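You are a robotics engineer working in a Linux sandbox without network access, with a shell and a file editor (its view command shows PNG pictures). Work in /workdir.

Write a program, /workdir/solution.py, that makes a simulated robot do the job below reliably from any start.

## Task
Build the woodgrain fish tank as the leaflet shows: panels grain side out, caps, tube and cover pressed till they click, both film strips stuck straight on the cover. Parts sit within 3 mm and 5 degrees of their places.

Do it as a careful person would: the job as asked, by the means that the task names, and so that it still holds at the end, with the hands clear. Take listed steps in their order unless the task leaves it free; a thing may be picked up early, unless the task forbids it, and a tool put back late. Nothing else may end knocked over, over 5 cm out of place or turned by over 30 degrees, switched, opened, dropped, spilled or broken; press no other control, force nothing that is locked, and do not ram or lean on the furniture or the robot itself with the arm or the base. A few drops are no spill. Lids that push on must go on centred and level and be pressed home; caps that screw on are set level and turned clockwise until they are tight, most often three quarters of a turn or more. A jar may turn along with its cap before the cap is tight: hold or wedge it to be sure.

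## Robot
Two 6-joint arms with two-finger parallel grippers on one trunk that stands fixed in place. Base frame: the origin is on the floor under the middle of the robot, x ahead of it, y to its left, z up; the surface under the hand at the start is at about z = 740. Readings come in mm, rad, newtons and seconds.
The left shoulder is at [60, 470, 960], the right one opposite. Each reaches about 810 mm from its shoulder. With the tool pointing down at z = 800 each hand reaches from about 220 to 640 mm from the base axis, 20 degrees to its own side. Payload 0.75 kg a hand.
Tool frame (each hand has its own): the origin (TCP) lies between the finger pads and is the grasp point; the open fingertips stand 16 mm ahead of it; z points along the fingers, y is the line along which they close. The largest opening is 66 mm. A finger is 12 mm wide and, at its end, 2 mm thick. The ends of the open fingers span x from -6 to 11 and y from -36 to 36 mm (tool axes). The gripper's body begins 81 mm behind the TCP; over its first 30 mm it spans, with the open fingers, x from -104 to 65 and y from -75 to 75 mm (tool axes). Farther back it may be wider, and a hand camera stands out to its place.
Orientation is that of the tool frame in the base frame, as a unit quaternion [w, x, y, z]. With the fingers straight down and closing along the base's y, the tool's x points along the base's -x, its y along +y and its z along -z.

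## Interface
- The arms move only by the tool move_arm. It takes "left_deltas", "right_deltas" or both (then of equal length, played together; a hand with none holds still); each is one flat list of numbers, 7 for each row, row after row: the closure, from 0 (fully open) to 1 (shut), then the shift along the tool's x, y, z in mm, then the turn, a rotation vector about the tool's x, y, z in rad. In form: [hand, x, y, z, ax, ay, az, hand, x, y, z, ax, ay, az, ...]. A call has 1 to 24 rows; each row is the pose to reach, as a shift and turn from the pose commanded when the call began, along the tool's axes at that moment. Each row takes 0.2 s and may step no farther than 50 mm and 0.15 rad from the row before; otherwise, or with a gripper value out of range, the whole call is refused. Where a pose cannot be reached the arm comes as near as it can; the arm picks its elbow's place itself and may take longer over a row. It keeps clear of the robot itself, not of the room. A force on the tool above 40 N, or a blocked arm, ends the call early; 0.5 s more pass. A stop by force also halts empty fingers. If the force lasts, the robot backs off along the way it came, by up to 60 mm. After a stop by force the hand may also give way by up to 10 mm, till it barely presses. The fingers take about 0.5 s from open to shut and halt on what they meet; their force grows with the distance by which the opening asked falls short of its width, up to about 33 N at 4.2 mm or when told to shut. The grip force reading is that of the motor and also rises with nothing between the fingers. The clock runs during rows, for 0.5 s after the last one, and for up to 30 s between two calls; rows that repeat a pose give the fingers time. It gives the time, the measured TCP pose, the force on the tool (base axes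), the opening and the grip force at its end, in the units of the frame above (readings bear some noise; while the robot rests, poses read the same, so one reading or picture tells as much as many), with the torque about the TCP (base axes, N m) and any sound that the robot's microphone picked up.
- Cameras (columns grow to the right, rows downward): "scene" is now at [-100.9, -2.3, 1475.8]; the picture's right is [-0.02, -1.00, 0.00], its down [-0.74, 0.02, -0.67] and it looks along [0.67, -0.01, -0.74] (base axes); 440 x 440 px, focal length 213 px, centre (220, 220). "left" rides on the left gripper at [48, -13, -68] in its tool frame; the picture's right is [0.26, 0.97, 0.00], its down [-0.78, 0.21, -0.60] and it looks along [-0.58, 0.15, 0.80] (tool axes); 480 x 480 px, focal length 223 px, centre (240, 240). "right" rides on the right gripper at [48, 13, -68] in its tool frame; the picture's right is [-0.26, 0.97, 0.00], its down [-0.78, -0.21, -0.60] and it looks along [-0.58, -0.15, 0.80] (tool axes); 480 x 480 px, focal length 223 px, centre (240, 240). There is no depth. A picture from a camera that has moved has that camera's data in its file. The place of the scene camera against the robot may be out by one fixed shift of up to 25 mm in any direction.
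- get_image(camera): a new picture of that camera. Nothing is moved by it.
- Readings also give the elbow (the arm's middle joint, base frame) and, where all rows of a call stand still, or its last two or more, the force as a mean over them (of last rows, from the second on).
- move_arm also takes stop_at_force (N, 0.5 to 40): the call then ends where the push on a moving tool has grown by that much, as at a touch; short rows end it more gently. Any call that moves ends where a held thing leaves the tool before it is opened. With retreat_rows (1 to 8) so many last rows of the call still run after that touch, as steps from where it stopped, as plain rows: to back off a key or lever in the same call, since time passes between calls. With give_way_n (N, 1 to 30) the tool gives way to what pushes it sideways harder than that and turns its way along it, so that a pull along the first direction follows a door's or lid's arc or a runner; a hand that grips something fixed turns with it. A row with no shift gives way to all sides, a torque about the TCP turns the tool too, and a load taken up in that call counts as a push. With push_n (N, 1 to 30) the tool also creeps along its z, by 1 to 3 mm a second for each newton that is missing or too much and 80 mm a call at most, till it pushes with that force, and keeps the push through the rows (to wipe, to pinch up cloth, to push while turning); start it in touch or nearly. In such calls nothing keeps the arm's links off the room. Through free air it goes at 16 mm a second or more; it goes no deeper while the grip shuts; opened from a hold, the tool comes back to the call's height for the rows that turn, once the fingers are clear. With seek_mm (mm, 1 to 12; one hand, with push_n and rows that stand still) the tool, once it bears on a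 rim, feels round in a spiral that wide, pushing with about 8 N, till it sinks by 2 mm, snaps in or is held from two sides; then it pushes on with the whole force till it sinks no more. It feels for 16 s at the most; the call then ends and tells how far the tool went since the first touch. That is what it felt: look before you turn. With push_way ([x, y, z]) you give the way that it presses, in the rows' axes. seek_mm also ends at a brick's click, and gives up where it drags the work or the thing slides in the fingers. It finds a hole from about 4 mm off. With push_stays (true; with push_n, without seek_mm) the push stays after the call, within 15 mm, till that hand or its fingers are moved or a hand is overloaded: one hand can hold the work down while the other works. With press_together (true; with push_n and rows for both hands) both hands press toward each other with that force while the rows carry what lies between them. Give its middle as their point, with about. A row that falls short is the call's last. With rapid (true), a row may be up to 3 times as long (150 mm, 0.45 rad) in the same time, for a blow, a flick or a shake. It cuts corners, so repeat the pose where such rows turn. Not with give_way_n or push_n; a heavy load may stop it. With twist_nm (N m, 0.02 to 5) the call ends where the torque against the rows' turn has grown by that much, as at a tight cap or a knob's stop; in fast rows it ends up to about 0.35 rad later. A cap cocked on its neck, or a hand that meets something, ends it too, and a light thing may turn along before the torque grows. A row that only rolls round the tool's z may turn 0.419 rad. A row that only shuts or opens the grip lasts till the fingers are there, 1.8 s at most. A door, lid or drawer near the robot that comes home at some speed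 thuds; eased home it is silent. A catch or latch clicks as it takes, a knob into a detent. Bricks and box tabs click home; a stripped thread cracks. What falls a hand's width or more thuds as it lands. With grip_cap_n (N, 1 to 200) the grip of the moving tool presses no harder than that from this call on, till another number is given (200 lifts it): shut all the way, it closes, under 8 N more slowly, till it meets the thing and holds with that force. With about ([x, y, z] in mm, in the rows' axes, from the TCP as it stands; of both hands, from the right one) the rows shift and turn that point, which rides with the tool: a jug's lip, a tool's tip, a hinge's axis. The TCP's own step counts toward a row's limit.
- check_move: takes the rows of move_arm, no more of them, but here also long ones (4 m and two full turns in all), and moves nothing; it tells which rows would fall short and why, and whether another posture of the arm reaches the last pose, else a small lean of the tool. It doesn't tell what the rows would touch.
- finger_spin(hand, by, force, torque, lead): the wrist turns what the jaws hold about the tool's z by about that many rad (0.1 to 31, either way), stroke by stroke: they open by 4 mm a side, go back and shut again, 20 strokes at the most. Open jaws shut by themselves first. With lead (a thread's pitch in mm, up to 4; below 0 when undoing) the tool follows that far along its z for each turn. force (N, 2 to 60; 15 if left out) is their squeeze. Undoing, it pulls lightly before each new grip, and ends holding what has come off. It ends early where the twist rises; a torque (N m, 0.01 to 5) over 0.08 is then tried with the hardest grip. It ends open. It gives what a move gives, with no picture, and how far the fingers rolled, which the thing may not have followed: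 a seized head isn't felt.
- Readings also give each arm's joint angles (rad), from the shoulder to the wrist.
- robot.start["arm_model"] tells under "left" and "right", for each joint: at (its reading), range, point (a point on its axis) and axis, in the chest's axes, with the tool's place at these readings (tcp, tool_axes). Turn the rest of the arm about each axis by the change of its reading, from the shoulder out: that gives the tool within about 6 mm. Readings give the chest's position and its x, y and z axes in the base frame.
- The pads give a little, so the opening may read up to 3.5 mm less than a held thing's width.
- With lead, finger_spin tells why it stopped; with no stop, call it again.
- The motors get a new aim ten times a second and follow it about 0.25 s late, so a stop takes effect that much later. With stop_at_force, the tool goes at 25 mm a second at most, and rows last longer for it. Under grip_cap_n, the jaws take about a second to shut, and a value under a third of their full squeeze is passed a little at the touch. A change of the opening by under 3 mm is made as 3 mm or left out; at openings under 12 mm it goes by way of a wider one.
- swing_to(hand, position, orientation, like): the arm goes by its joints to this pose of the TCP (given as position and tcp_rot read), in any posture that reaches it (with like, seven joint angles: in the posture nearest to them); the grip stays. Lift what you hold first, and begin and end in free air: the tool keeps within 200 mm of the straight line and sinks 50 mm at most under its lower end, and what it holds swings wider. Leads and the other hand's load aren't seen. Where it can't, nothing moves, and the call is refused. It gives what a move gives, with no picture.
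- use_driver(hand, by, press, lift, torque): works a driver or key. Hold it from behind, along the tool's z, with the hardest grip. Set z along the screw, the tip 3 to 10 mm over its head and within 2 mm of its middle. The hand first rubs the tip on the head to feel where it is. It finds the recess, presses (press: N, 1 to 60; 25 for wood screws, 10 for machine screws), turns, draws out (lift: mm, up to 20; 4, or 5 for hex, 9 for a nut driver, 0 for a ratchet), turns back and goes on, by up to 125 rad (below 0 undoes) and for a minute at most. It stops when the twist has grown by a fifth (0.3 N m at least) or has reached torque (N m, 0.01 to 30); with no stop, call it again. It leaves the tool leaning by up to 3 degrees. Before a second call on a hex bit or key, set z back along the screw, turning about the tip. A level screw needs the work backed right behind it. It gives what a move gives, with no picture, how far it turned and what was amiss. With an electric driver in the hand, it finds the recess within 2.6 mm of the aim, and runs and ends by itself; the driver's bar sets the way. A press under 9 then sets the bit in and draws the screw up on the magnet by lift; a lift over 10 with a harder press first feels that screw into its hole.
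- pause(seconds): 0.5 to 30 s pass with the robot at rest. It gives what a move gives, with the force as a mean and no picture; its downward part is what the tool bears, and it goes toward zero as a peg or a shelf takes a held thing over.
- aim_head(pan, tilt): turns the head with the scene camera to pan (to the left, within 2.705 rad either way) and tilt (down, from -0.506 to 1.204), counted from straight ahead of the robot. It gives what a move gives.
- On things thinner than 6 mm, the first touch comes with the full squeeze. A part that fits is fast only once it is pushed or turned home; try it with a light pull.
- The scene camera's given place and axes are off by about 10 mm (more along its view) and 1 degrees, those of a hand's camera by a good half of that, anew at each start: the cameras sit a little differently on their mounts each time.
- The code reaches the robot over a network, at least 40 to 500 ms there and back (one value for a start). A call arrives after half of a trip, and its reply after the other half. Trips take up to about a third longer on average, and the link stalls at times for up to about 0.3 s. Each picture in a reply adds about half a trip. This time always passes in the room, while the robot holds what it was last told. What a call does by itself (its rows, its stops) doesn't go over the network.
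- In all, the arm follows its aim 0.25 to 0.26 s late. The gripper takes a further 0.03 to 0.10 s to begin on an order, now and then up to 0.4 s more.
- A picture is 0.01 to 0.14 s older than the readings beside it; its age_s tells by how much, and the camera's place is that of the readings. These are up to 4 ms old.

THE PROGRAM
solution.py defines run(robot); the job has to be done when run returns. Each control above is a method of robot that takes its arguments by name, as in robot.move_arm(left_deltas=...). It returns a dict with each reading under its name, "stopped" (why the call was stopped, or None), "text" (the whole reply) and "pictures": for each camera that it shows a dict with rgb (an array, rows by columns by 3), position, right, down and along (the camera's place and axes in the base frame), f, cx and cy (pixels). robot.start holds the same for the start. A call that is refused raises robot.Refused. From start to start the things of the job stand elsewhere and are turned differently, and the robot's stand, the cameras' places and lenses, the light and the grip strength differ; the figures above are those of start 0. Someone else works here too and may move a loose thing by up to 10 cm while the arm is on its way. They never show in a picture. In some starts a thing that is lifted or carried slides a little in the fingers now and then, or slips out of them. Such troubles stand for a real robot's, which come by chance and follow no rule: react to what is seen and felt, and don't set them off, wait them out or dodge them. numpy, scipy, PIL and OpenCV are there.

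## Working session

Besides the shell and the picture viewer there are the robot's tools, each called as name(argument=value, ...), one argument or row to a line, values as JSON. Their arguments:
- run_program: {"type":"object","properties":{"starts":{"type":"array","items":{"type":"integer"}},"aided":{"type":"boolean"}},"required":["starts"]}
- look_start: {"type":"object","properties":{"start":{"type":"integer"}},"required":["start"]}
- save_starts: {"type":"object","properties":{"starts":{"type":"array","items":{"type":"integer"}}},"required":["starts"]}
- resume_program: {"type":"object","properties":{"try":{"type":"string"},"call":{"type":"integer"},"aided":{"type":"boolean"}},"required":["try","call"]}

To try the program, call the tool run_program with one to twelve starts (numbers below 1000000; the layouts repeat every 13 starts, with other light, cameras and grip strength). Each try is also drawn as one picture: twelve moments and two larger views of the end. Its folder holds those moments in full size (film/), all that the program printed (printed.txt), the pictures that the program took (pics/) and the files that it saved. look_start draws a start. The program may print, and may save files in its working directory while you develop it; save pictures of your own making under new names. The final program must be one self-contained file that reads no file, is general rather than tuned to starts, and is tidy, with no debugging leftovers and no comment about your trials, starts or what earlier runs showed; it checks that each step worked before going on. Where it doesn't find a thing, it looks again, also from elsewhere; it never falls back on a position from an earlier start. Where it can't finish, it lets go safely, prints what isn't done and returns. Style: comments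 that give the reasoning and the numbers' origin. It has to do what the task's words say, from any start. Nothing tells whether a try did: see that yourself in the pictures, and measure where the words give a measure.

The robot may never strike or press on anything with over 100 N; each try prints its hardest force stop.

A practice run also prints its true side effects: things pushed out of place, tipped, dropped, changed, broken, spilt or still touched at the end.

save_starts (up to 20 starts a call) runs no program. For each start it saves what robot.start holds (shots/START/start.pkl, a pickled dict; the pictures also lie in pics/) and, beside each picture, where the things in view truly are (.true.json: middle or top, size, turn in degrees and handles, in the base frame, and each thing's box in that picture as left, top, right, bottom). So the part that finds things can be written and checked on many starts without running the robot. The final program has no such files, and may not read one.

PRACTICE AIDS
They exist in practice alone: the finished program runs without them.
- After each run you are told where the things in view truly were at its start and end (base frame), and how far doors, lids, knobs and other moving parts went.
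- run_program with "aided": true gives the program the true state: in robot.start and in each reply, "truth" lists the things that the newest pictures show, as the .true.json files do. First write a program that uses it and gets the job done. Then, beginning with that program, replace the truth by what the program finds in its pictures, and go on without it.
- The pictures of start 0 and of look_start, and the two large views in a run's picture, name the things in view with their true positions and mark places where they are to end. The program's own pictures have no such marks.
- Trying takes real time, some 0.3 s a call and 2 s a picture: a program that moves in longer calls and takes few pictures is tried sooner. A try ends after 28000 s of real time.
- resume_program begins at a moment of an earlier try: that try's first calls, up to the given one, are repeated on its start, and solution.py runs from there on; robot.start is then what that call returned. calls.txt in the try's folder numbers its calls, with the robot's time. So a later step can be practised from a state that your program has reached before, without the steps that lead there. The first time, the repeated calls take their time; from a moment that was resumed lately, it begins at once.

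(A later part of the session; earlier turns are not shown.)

```bash
cd /workdir && ls && wc -l src/*.py dev/*.py exp/*.py
```

```text
dev
exp
pics
runs
shots
solution.py
src
start0
t.py
tr.py
v
  144 src/10_geom.py
   71 src/20_shapes.py
  123 src/25_parts.py
  354 src/30_vision.py
  163 src/40_arm.py
   99 src/45_bench.py
   25 src/50_find.py
   16 dev/an.py
   78 dev/base0.py
   78 dev/base1.py
   40 dev/bundle.py
   50 dev/cal.py
   39 dev/fingers.py
   40 dev/hid.py
   23 dev/layouts.py
   70 dev/lib.py
   14 dev/lm.py
   37 dev/log.py
   14 dev/mont.py
   23 dev/ortho.py
  114 dev/parts_D.py
   13 dev/pm.py
   20 dev/replay.py
    8 dev/setd.py
   27 dev/sf.py
   13 dev/sw.py
   25 dev/views.py
   16 dev/zm.py
   23 exp/e1.py
   27 exp/e2.py
 1787 total
```

```bash
cd /workdir && cat src/10_geom.py src/20_shapes.py src/25_parts.py
```

```text
import collections
import itertools

import cv2
import numpy as np
from scipy import ndimage
from scipy.spatial import ConvexHull
from scipy.spatial.transform import Rotation

DEG = np.pi / 180
EX, EY, EZ = np.eye(3)


# ----------------------------------------------------------------------------
# Poses (4 x 4 matrices, mm) and twists (shift, then rotation vector)
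# ----------------------------------------------------------------------------

def unit(v):
    v = np.asarray(v, float)
    return v / (np.linalg.norm(v, axis=-1, keepdims=True) + 1e-12)


def shift(x=0.0, y=0.0, z=0.0):
    T = np.eye(4)
    T[:3, 3] = x, y, z
    return T


def turn(axis, angle):
    """A turn about axis 0, 1 or 2."""
    i, j = (axis + 1) % 3, (axis + 2) % 3
    T = np.eye(4)
    T[i, i] = T[j, j] = np.cos(angle)
    T[j, i] = np.sin(angle)
    T[i, j] = -T[j, i]
    return T


def inv(T):
    out = np.eye(4)
    out[:3, :3] = T[:3, :3].T
    out[:3, 3] = -T[:3, :3].T @ T[:3, 3]
    return out


def apply(T, points):
    return np.asarray(points, float) @ T[:3, :3].T + T[:3, 3]


def twist(v):
    T = shift(*v[:3])
    T[:3, :3] = cv2.Rodrigues(np.array(v[3:], float))[0]
    return T


def untwist(T):
    return np.r_[T[:3, 3], Rotation.from_matrix(T[:3, :3]).as_rotvec()]


def adjoint(T):
    """Turns a small twist in the frame T into one about the base's origin."""
    A = np.zeros((6, 6))
    A[:3, :3] = A[3:, 3:] = T[:3, :3]
    A[:3, 3:] = np.cross(T[:3, 3], T[:3, :3].T).T
    return A


def yaw_of(T):
    return np.arctan2(T[1, 0] - T[0, 1], T[0, 0] + T[1, 1])


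def wrap(angle):
    return (angle + np.pi) % (2 * np.pi) - np.pi


# ----------------------------------------------------------------------------
# Kinematics. The lengths are the distances between the joints' points in
# robot.start["arm_model"]; its third joint is a dummy and is left out.
# ----------------------------------------------------------------------------

SIDE = {"left": 1, "right": -1}
UPPER_ARM = np.array([59.55, 0.0, 300.0])
FOREARM, HAND = 300.0, 199.75


def shoulder(side):
    return np.array([60.0, 470.0 * SIDE[side], 960.0])


def chain(side, q):
    """The tool's pose, and each joint's axis and a point on it."""
    s = SIDE[side]
    upper = shift(*shoulder(side)) @ turn(2, -s * q[0]) @ turn(1, q[1])
    fore = upper @ shift(*UPPER_ARM) @ turn(1, q[2])
    wrist = fore @ shift(z=FOREARM) @ turn(2, -s * q[3]) @ turn(1, q[4])
    tool = wrist @ turn(2, -s * q[5]) @ shift(z=HAND)
    axes = np.array([-s * EZ, upper[:3, 1], fore[:3, 1], -s * fore[:3, 2], wrist[:3, 1], -s * wrist[:3, 2]])
    points = np.array([T[:3, 3] for T in (upper, upper, fore, wrist, wrist, wrist)])
    return tool, axes, points


def forward(side, q):
    return chain(side, q)[0]


def jacobian(side, q, about=None):
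    """Shift of a point (the TCP if none is given) and turn, in base axes, per joint."""
    tool, axes, points = chain(side, q)
    about = tool[:3, 3] if about is None else about
    return np.vstack([np.cross(axes, about - points).T, axes.T])


def inverse(side, T):
    """Joint angles (elbow up, wrist bent down) for one pose or a stack of poses.

    A pose out of reach gives the stretched arm, which no joint limit used here admits."""
    s = SIDE[side]
    w = T[..., :3, 3] - HAND * T[..., :3, 2] - shoulder(side)
    heading = np.arctan2(w[..., 1], w[..., 0])
    upper, crook = np.linalg.norm(UPPER_ARM), np.arctan2(UPPER_ARM[0], UPPER_ARM[2])
    bend = np.arccos(np.clip(((w * w).sum(-1) - upper ** 2 - FOREARM ** 2) / (2 * upper * FOREARM), -1, 1))
    lean = (np.arctan2(np.hypot(w[..., 0], w[..., 1]), w[..., 2])
            - np.arctan2(FOREARM * np.sin(bend), upper + FOREARM * np.cos(bend)))
    ch, sh, cp, sp = np.cos(heading), np.sin(heading), np.cos(lean + bend), np.sin(lean + bend)
    fore = np.stack([np.stack(axis, -1) for axis in
                     ((ch * cp, sh * cp, -sp), (-sh, ch, 0 * ch), (ch * sp, sh * sp, cp))], -2)
    M = fore @ T[..., :3, :3]
    return np.stack([-s * heading, lean - crook, bend + crook, -s * np.arctan2(M[..., 1, 2], M[..., 0, 2]),
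                     np.arccos(np.clip(M[..., 2, 2], -1, 1)), -s * np.arctan2(M[..., 2, 1], -M[..., 2, 0])], -1)


def read_joints(side, reply):
    """The joint readings come in steps of 0.1 degrees (1 mm at the tool); the TCP
    reading is ten times finer, so both are fitted together."""
    q = np.array(reply[side + "_joint angles"], float)[[0, 1, 3, 4, 5, 6]]
    tool, J = forward(side, q), jacobian(side, q)
    read = Rotation.from_quat(np.roll(reply[side + "_tcp_rot"], -1))
    turned = (read * Rotation.from_matrix(tool[:3, :3]).inv()).as_rotvec()
    mm, rad = 0.05, 0.0006
    A = np.vstack([J[:3] / mm, J[3:] / rad, np.eye(6) / rad])
    b = np.r_[(reply[side + "_position"] - tool[:3, 3]) / mm, turned / rad, np.zeros(6)]
    return q + np.linalg.lstsq(A, b, rcond=None)[0]


# ----------------------------------------------------------------------------
# Shapes: every thing is a few convex pieces, which serve both to predict its
# edges in a picture and to keep the hands off it.
# ----------------------------------------------------------------------------

# Typical RGB of each surface. Only the ratios across an edge are used, so
# brightness and colour cast drop out.
COLOURS = {
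    "table": (185, 150, 105), "board": (145, 180, 140), "board edge": (105, 85, 55), "dark": (72, 68, 66),
    "shade": (30, 32, 28), "grain": (205, 135, 80), "grain side": (105, 65, 30), "pale": (240, 225, 185),
    "pale side": (140, 125, 95), "wood": (125, 90, 60), "white": (215, 210, 200), "silver": (175, 180, 175),
    "gold": (130, 100, 25), "unknown": (128, 128, 128),
}
COLOUR = {name: i for i, name in enumerate(COLOURS)}


class Piece:
    """A convex solid. `paint` is a colour's name or gives one for a face's normal."""

    def __init__(self, points, paint, creases=False, edges=True, glass=False):
        hull = ConvexHull(np.asarray(points, float))
        planes, face = np.unique(hull.equations.round(4) + 0.0, axis=0, return_inverse=True)
        self.points, self.triangles = hull.points[hull.vertices], hull.points[hull.simplices]
        self.normals, self.offsets = planes[:, :3], planes[:, 3]
        self.colours = np.array([COLOUR[paint(n) if callable(paint) else paint] for n in self.normals])
        self.creases, self.glass = creases, glass
        found = [(*np.delete(hull.simplices[i], k), face[i], face[j])
                 for i, others in enumerate(hull.neighbors) for k, j in enumerate(others)
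                 if edges and not glass and i < j and face[i] != face[j]]
        found = np.array(found, int).reshape(-1, 4)
        self.ends, self.faces = hull.points[found[:, :2]], found[:, 2:]


def box(xs, ys, zs, paint, bevel=0.0, **options):
    corners = np.array(list(itertools.product(xs, ys, zs)), float)
    if bevel:
        inward = bevel * np.sign(corners.mean(0) - corners)
        corners = np.vstack([corners + inward * (1 - axis) for axis in np.eye(3)])
    return Piece(corners, paint, **options)


def lathe(profile, paint, frame=np.eye(4), sides=20, **options):
    """A solid of revolution about z from (radius, height) pairs."""
    angles = np.arange(sides) * 2 * np.pi / sides
    points = [(r * np.cos(a), r * np.sin(a), z) for r, z in profile for a in angles]
    return Piece(apply(frame, points), paint, **options)


def skin(pieces, spacing):
    """Points all over the pieces' surfaces, their corners among them."""
    points = []
    for a, b, c in np.concatenate([piece.triangles for piece in pieces]):
        n = int(np.linalg.norm([a - b, b - c, c - a], axis=1).max() / spacing) + 1
        i, j = np.triu_indices(n + 1)
        points.append(a + np.outer(j / n, b - a) + np.outer(i / n, c - b))
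    points = np.vstack([piece.points for piece in pieces] + points)
    return points[np.unique(np.rint(points / spacing), axis=0, return_index=True)[1]]


def span(half, middle=0.0):
    return middle - half, middle + half


def lit(top, side):
    """The light comes from above, so upright faces are darker."""
    return lambda normal: top if normal[2] > 0.5 else side


BLACK = lit("dark", "shade")


# A thing's frame: the origin under its middle, x away from the robot and y to the
# left when it stands as in the leaflet. Outer sizes are the kit's and the task's;
# the details were measured in close pictures.

def finger_shape(sign):
    """A finger, from its gripping face. The pad can't be seen, and the root only hides things."""
    blade = [(x, y, 13.5) for x in (-0.4, 9.9) for y in (0.1, 0.4)]
    blade += [(-22, 5.9, -48.1), (-22, 25, -48.1), (19.5, 6.2, -36.1), (19.5, 23.3, -36.1)]
    root = [(x, y, z) for x, z in ((19, -34), (26, -42), (28, -50), (25, -58), (-23, -45), (-25, -90), (18, -90))
            for y in (4.5, 24.5 if z > -40 else 29)]
    return [Piece(np.array(blade) * [1, sign, 1], "shade"),
            box(span(6), (0, 2 * sign), (0, 16), "unknown", glass=True),
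            Piece(np.array(root) * [1, sign, 1], "unknown", edges=False)]


def palm_shape(side):
    """The fingers' rail, the motor, the block on the back, the camera and the wrist."""
    blocks = (((-30, 29), span(75), (-118, -81)), ((-27, 30), span(20), (-165, -118)),
              ((-104, -27), span(42), (-152, -100)), ((38, 65), span(12, -14 * SIDE[side]), (-88, -63)))
    return [box(*block, "unknown", edges=False) for block in blocks] + [
        lathe([(38, -235), (38, -160)], "unknown", sides=8, edges=False)]


BOARD = np.array([170.0, 430.0])  # half sizes of the green board
TABLE = -9.0  # the table's top, from the board's


def board_shape():
    return [box(span(BOARD[0]), span(BOARD[1]), (TABLE, 0), lit("board", "board edge"), creases=True)]


def table_shape():
    """The table round the board, and the room that the leaflet leans in behind it."""
    leaflet = [(x, y, z) for x, z in ((255, TABLE), (325, 280), (450, TABLE), (450, 280)) for y in (-215, 255)]
    return [box((-190, 330), (-600, 520), (-50, TABLE), "table", edges=False), Piece(leaflet, "unknown", edges=False)]


RACK_SLOTS = (-57, -19, 19, 57)


def rack_shape():
    return [box(span(72), span(50), (0, 8), "wood", edges=False)] + [
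        box(span(2.5, x + side), span(50), (8, 18), "wood", edges=False) for x in RACK_SLOTS for side in (-5, 5)]


def block_shape():
    return [box(span(40), span(60), (0, 23.5), "unknown", edges=False)]


def rest_shape():
    return [box(span(18), span(50), (0, 8), "wood", edges=False)] + [
        box(span(4, x), span(4, y), (8, 25), "wood", edges=False) for x in (-13, 13) for y in (-44, 44)]


def strip_shape(droop=2.5):
    """A film strip; its ends droop where they overhang the block."""
    ends = [Piece([(x, side * y, z + face) for x in span(13.5) for y, z in ((66, 0), (88, -droop)) for face in span(0.5)],
                  "grain") for side in (-1, 1)]
    return [box(span(13.5), span(66), span(0.5), "grain"), *ends]


def panel_shape(length):
    """The grain faces -x."""
    def paint(normal):
        return "pale" if normal[2] > 0.5 else "grain side" if normal[0] < -0.5 else "pale side"
    return [box(span(2), span(length / 2), (0, 40), paint, creases=True)]


POSTS = [(67.5 * sx, 107.5 * sy) for sx in (1, -1) for sy in (1, -1)]
FLOOR, POST_TOP = 8.0, 48.0


def plinth_shape():
    """A floor and four posts, each with a peg and with two grooves, 6 mm wide and deep."""
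    pieces = [box(span(75), span(115), (0, FLOOR), BLACK, 1.0)]
    for x, y in POSTS:
        for xs, ys in ((span(6), span(6)), ((-6, -3), (-12, 6)), ((3, 6), (-12, 6)),
                       ((-12, 6), (-6, -3)), ((-12, 6), (3, 6))):
            pieces.append(box(x + np.sign(x) * np.array(xs), y + np.sign(y) * np.array(ys),
                              (FLOOR - 1, POST_TOP), BLACK, 1.0))
        pieces.append(lathe([(2.9, 47), (2.9, 55), (2, 56)], BLACK, shift(x, y), 12))
    return pieces


def tank_shape():
    """Only the black rim shows reliably; the glass is there to be kept clear of."""
    walls = [wall for s in (-1, 1) for wall in (((s * 60, s * 57), span(100)), (span(60), (s * 100, s * 97)))]
    return ([box(*wall, (110, 120), "shade") for wall in walls]
            + [box(*wall, (0, 110), "unknown", glass=True) for wall in walls])


LAMP = 30.0  # the lamp lies so far behind the hood's middle, and the handle as far before it


def hood_shape():
    """Lip, plate, handle and reflector; at each end a pad for the cover, a socket and a clip."""
    pieces = [box(span(56), span(96), (0, 4), "shade", edges=False),
              box(span(62), span(102), (3.6, 9), BLACK, 1.2),
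              box(span(5.5, -LAMP), span(21.8), (8, 26.7), BLACK, 1.0),
              box(span(16, LAMP), span(66), (8, 9.3), "silver")]
    for s in (-1, 1):
        pieces += [box(span(24, LAMP), (s * 69, s * 92), (9, 13), "dark", edges=False),
                   box(span(11, LAMP), (s * 69.5, s * 77.5), (12, 31.5), "white", 1.0)]
        pieces += [box(span(2, LAMP + x), span(2.6, s * 58), (8, 25), "white", 1.0) for x in span(10.7)]
    return pieces


def cover_shape():
    outline = ((28, 0), (28, 30), (-6, 30), (-28, 8), (-28, 0))
    return [Piece([(x, y, z) for x, z in outline for y in span(95)], BLACK, creases=True)]


def tube_shape():
    """Its origin is the middle of its axis."""
    return [lathe([(radius, -half), (radius, half)], paint, turn(0, np.pi / 2), 24)
            for radius, half, paint in ((8, 60, "white"), (7, 68, "unknown"))]


def cap_shape():
    dome = [(7.6 * np.cos(a), 12 + 7.2 * np.sin(a)) for a in np.array([0, 20, 40, 60, 80]) * DEG]
    return [lathe([(7.1, 0), (7.6, 0.5), *dome], "gold")]
```

```bash
cd /workdir && cat src/30_vision.py
```

```text
# ----------------------------------------------------------------------------
# One Kalman filter holds all that is uncertain: the errors of the arms'
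# readings, the cameras' mounts and the pose of each thing on what carries it.
# Pictures update it through the things' edges. So whatever one picture shows
# together is known well against each other, whatever the readings' errors are.
# ----------------------------------------------------------------------------

class Node:
    """A frame that rides on its parent, with six states for the error of its pose."""

    size, found = 6, True

    def __init__(self, world, name, parent=None, local=np.eye(4), pieces=()):
        self.world, self.name, self.parent, self.pieces = world, name, parent, list(pieces)
        self.local = local.copy()
        self.states = world.enrol(self)

    @property
    def pose(self):
        return self.local if self.parent is None else self.parent.pose @ self.local

    def gain(self):
        """The frame's twist in the base for a change of each state."""
        G = np.zeros((6, len(self.world.cov))) if self.parent is None else self.parent.gain()
        G[:, self.states] = adjoint(self.pose)[:, :self.size]
        return G

    def nudge(self, change):
        self.local = self.local @ twist(change)

    def doubt(self, sigmas, about=np.eye(4)):
        """It may have moved by about so much (mm and degrees, in a frame on it)."""
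        root = adjoint(about) * sigmas * [1, 1, 1, DEG, DEG, DEG]
        self.world.cov[self.states, self.states] += root @ root.T

    def put(self, parent, local, sigmas, about=np.eye(4)):
        """Starts anew from a pose on a parent."""
        self.parent, self.local = parent, local.copy()
        self.world.cov[self.states, :] = self.world.cov[:, self.states] = 0
        self.doubt(sigmas, about)

    def hand_to(self, parent):
        """Changes the carrier, keeping the pose and all that is known of it."""
        F = np.eye(len(self.world.cov))
        F[self.states] = np.linalg.solve(adjoint(self.pose), self.gain() - parent.gain())
        self.parent, self.local = parent, inv(parent.pose) @ self.pose
        self.world.cov = F @ self.world.cov @ F.T

    def rides_on(self, other):
        return self is other or (self.parent is not None and self.parent.rides_on(other))


class Fixture(Node):
    """A frame whose pose on its parent is known exactly."""

    size = 0

    def nudge(self, change):
        pass


class Tool(Node):
    """The true tool frame: the read joint angles plus errors in three groups.

    Six fixed offsets, four sags in proportion to the weight's lever about a
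    joint, and six loose angles (play, load) that are renewed as the arm moves.
    The offsets' 0.04 rad each add up to the 2 to 6 degrees that the robot is said to be off."""

    size = 16
    LOOSE = np.array([1.5, 1.5, 2.5, 3, 3, 3.5]) * 1e-3

    def __init__(self, world, side):
        stand = Node(world, side + " shoulder", None, shift(*shoulder(side)))
        stand.doubt([2, 2, 2, 0.4, 0.4, 0])
        super().__init__(world, side + " hand", stand)
        self.side, self.joints, self.local = side, np.zeros(6), np.zeros(self.size)
        self.weights = self.basis(self.joints)
        world.cov[self.states, self.states] = np.diag(np.r_[np.full(6, 0.04), np.full(4, 0.01), self.LOOSE] ** 2)

    def basis(self, q):
        levers = -jacobian(self.side, q, apply(forward(self.side, q), [0, 0, -110]))[2]
        return np.hstack([np.eye(6), np.diag(levers / [1, 500, 300, 100, 100, 1])[:, 1:5], np.eye(6)])

    @property
    def origin(self):
        return self.parent.pose @ shift(*-shoulder(self.side))

    @property
    def angles(self):
        return self.joints + self.weights @ self.local

    @property
    def pose(self):
        return self.origin @ forward(self.side, self.angles)

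    def gain(self):
        G = self.parent.gain()
        G[:, self.states] = jacobian(self.side, self.angles, np.zeros(3)) @ self.weights
        return G

    def nudge(self, change):
        self.local = self.local + change

    def loosen(self, share):
        """Lets so much of what is known of each loose angle lapse."""
        loose = np.arange(self.states.stop - 6, self.states.stop)
        keep = np.sqrt(1 - np.clip(share, 0, 1)) * np.ones(6)
        cov = self.world.cov
        cov[loose, :] *= keep[:, None]
        cov[:, loose] *= keep
        cov[loose, loose] += (1 - keep ** 2) * self.LOOSE ** 2
        self.local = self.local * np.r_[np.ones(self.size - 6), keep]

    def moved_to(self, q):
        self.loosen(1 - np.exp(-np.abs(q - self.joints).max() / 0.3))
        self.joints, self.weights = q, self.basis(q)


class View:
    """A picture and the camera's node."""

    def __init__(self, picture, camera):
        self.camera, self.f = camera, picture["f"]
        self.centre = np.array([picture["cx"], picture["cy"]]) - 0.5
        self.image = cv2.GaussianBlur(picture["rgb"].astype(np.float32), (0, 0), 0.6)
        self.size = len(self.image)

    def pixels(self, points):
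        """Pixels of points given in the camera's frame."""
        return points[..., :2] / np.maximum(points[..., 2:], 1e-3) * self.f + self.centre

    def rays(self, pixels):
        flat = (pixels - self.centre) / self.f
        return np.concatenate([flat, np.ones_like(flat[..., :1])], -1)

    def inside(self, pixels, border=3):
        return ((pixels > border) & (pixels < self.size - 1 - border)).all(-1)

    def colours(self, pixels):
        grid = pixels.astype(np.float32)
        return cv2.remap(self.image, grid[..., 0], grid[..., 1], cv2.INTER_LINEAR, borderMode=cv2.BORDER_REPLICATE)


# Log RGB to brightness and two hues. The hues weigh more, as shadows leave them alone.
OPPONENT = np.array([[1 / 3, 1 / 3, 1 / 3], [2.5, -2.5, 0], [0.75, 0.75, -1.5]])


def tone(rgb):
    return np.log(np.asarray(rgb, np.float32) + 12) @ OPPONENT.T


TONES = tone(list(COLOURS.values()))


def cast(view, placed, pixels):
    """Depth and colour of the first piece on the ray of each pixel."""
    rays = view.rays(pixels)
    depth, colour = np.full(len(rays), np.inf), np.full(len(rays), COLOUR["table"])
    for piece, T in placed:
        corners = apply(T, piece.points)
        if piece.glass or corners[:, 2].max() < 5:
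            continue
        near = np.arange(len(rays))
        if corners[:, 2].min() > 5:
            spots = view.pixels(corners)
            (left, top), (right, bottom) = spots.min(0), spots.max(0)
            u, v = pixels.T
            near = np.flatnonzero((u >= left) & (u <= right) & (v >= top) & (v <= bottom))
        if not len(near):
            continue
        normals = piece.normals @ T[:3, :3].T
        slope = rays[near] @ normals.T + 1e-12
        reach = (normals @ T[:3, 3] - piece.offsets) / slope
        entries = np.where(slope < 0, reach, -np.inf)
        enter, leave = entries.max(1), np.where(slope > 0, reach, np.inf).min(1)
        hit = (enter < leave) & (enter > 0) & (enter < depth[near])
        depth[near[hit]] = enter[hit]
        colour[near[hit]] = piece.colours[entries[hit].argmax(1)]
    return depth, colour


class Marks:
    """Points on the edges that a view should show, with the change of tone across each."""

    def __init__(self, view, bodies, others, spacing):
        to_camera = inv(view.camera.pose)
        frames = {body: to_camera @ body.pose for body in [*bodies, *others]}
        ends, owner = [np.zeros((0, 2, 3))], [np.zeros(0, int)]
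        for i, body in enumerate(bodies):
            eye = inv(frames[body])[:3, 3]
            for piece in body.pieces:
                front = (piece.normals @ eye + piece.offsets > 0)[piece.faces]
                shown = front.any(1) if piece.creases else front[:, 0] != front[:, 1]
                ends.append(apply(frames[body], piece.ends[shown]))
                owner.append(np.full(shown.sum(), i))
        ends, owner = np.concatenate(ends), np.concatenate(owner)

        # Walk along the edges in fine steps and keep a point every `spacing` pixels.
        way = ends[:, 1] - ends[:, 0]
        counts = np.ceil(np.linalg.norm(way, axis=1) / 0.6).astype(int)
        edge = np.repeat(np.arange(len(ends)), counts)
        step = way[edge] / counts[edge, None]
        points = ends[edge, 0] + step * (np.arange(len(edge)) - (np.cumsum(counts) - counts)[edge] + 0.5)[:, None]
        pixels = view.pixels(points)
        along = view.pixels(points + step) - pixels
        length = np.linalg.norm(along, axis=1) * (view.inside(pixels) & (points[:, 2] > 15))
        keep = np.flatnonzero(np.diff(np.cumsum(length) // spacing, prepend=0))
        points, pixels, along, owner = points[keep], pixels[keep], unit(along[keep]), owner[edge[keep]]
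        across = along[:, ::-1] * [1, -1]

        # An edge counts where nothing hides it and no second edge runs right beside it.
        probes = pixels + np.array([-1.6, -0.15, 0, 0.15, 1.6])[:, None, None] * across
        placed = [(piece, T) for body, T in frames.items() for piece in body.pieces]
        depth, colour = (a.reshape(5, -1) for a in cast(view, placed, probes.reshape(-1, 2)))
        change = TONES[colour[3]] - TONES[colour[1]]
        keep = ((depth[2] > points[:, 2] - 0.7) & (colour[0] == colour[1]) & (colour[3] == colour[4])
                & (np.linalg.norm(change, axis=1) > 0.35) & (colour != COLOUR["unknown"]).all(0))
        self.view, self.bodies = view, bodies
        self.points, self.pixels, self.along, self.across, self.owner, self.change = (
            a[keep] for a in (points, pixels, along, across, owner, change))

    def slopes(self):
        """Pixels across the edge for a change of each state."""
        camera = self.view.camera
        pose, (x, y, z) = camera.pose, self.points.T
        a, b = self.across.T
        push = np.stack([a, b, -(a * x + b * y) / z], 1) * (self.view.f / z)[:, None] @ pose[:3, :3].T
        wrench = np.hstack([push, np.cross(apply(pose, self.points), push)])
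        base = camera.gain()
        H = np.zeros((len(wrench), base.shape[1]))
        for i, body in enumerate(self.bodies):
            H[self.owner == i] = wrench[self.owner == i] @ (body.gain() - base)
        return H

    def matches(self, reach):
        """For each pixel within `reach` across each edge: the exact place of a step
        of tone that peaks there, and how well (0 to 1) it suits the expected one."""
        steps = np.arange(-reach - 2, reach + 3)
        line = self.pixels[:, None] + steps[:, None] * self.across[:, None]
        rgb = sum(self.view.colours(line + k * self.along[:, None]) for k in (-1.3, 0, 1.3)) / 3
        way, size = unit(self.change), np.linalg.norm(self.change, axis=1)[:, None]
        level = (rgb * (way @ OPPONENT / (rgb.mean(1) + 12))[:, None]).sum(2)
        slope = level[:, 2:] - level[:, :-2]
        before, here, after = slope[:, :-2], slope[:, 1:-1], slope[:, 2:]
        place = steps[2:-2] + 0.5 * (after - before) / np.maximum(2 * here - before - after, 1e-6)
        tones = tone(rgb)
        jump = tones[:, 4:] - tones[:, :-4]
        rise = (jump * way[:, None]).sum(2)
        likeness = rise / (np.linalg.norm(jump, axis=2) + 1e-6)
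        quality = np.clip((rise - 0.1) / (0.35 * size), 0, 1) * np.clip((likeness - 0.3) / 0.4, 0, 1)
        peak = (here > before) & (here >= after) & (here > 0.03) & self.view.inside(line[:, 2:-2], 1)
        return np.where(peak, place, 0), quality * peak


class World:
    def __init__(self):
        self.nodes, self.cov = [], np.zeros((0, 0))
        self.random = np.random.default_rng(0)

    def enrol(self, node):
        self.nodes.append(node)
        self.cov = np.pad(self.cov, (0, node.size))
        return slice(len(self.cov) - node.size, len(self.cov))

    def save(self):
        return self.cov.copy(), [(node.parent, node.local) for node in self.nodes]

    def restore(self, saved):
        self.cov = saved[0].copy()
        for node, (parent, local) in zip(self.nodes, saved[1]):
            node.parent, node.local = parent, local

    def nudge(self, change):
        for node in self.nodes:
            node.nudge(change[node.states])

    def solids(self):
        return [node for node in self.nodes if node.pieces and node.found]

    def marks(self, view, bodies, spacing=4.0):
        return Marks(view, bodies, self.solids(), spacing)

    def search(self, marks, H, reach):
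        """The change of the states that lays most edges on suitable steps of tone.

        A cloud of guesses from the filter's own spread is drawn ever tighter round
        the best ones, on scores that are blurred ever less."""
        values, vectors = np.linalg.eigh(self.cov)
        root = vectors * np.sqrt(np.maximum(values, 0))
        U, S, Vt = np.linalg.svd(H @ root, full_matrices=False)
        count = int(np.clip((S > np.sqrt(len(H))).sum(), 1, 8))
        modes, spread = U[:, :count] * S[:count], S[:count] / np.sqrt(len(H))
        quality = marks.matches(reach)[1]
        rows = np.arange(len(H))
        guesses = self.random.normal(size=(1500, count)) * np.linspace(0, 1.6, 1500)[:, None] ** 0.5
        for blur in np.geomspace(max(spread[0] / 2.5, 1.5), 1.0, 7):
            ramp = np.arange(-int(2.5 * blur), int(2.5 * blur) + 1)
            scores = ndimage.grey_dilation(np.log(quality + 1e-4), structure=-0.5 * (ramp[None] / blur) ** 2)
            scores = np.pad(np.exp(scores), ((0, 0), (1, 1)))
            at = np.clip(np.rint(guesses @ modes.T).astype(int) + reach + 1, 0, 2 * reach + 2)
            total = scores[rows, at].mean(1) - 0.003 * (guesses ** 2).sum(1)
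            best = guesses[np.argsort(-total)[:30]]
            jitter = self.random.normal(size=(600, count)) * np.minimum(blur / spread / np.sqrt(count), 0.6)
            guesses = np.vstack([best, np.tile(best, (20, 1)) + jitter])
        return root @ Vt[:count].T @ best[0]

    def fit(self, view, bodies, search=True):
        """Updates the filter from the edges of these bodies. Gives each one's support:
        the share of its expected edge points that the picture shows, and their number."""
        moved = np.zeros(len(self.cov))
        identity = np.eye(len(moved))
        information = 0 * identity
        if search:
            marks = self.marks(view, bodies, 6.0)
            if len(marks.owner) > 5:
                H = marks.slopes()
                spread = np.sqrt(np.percentile(((H @ self.cov) * H).sum(1), 80))
                if spread > 1.5:
                    moved = self.search(marks, H, int(np.clip(3 * spread, 8, 60)))
                    self.nudge(moved)
        for widths in ((3.0, 2.5, 2.0, 1.5), (1.5, 1.2, 1.0, 0.8), (0.8, 0.7)):
            marks = self.marks(view, bodies)
            if not len(marks.owner):
                return {body: (0.0, 0) for body in bodies}
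            H = marks.slopes()
            place, quality = marks.matches(int(3 * widths[0]) + 1)
            change = 0 * moved
            for width in widths:
                miss = place - (H @ change)[:, None]
                pull = quality * np.exp(-0.5 * (miss / width) ** 2)
                total = pull.sum(1)
                # Errors along an edge go together, so a point counts as if it were
                # 1.2 pixels off, not the 0.2 that its own noise would give.
                weight = total / (total + 0.2) / max(1.2, width) ** 2
                target = (pull * place).sum(1) / (total + 1e-9) + H @ moved
                information = H.T @ (H * weight[:, None])
                change = np.linalg.solve(identity + self.cov @ information, self.cov @ (H.T @ (weight * target))) - moved
            self.nudge(change)
            moved = moved + change
        cov = np.linalg.solve(identity + self.cov @ information, self.cov)
        self.cov = (cov + cov.T) / 2
        return self.support(view, bodies)

    def support(self, view, bodies, within=1.2):
        marks = self.marks(view, bodies)
        if not len(marks.owner):
            return {body: (0.0, 0) for body in bodies}
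        place, quality = marks.matches(int(within) + 1)
        found = ((np.abs(place) < within) & (quality > 0.3)).any(1)
        counts = np.bincount(marks.owner, minlength=len(bodies))
        shares = np.bincount(marks.owner, found, len(bodies)) / np.maximum(counts, 1)
        return {body: (shares[i], counts[i]) for i, body in enumerate(bodies)}
```

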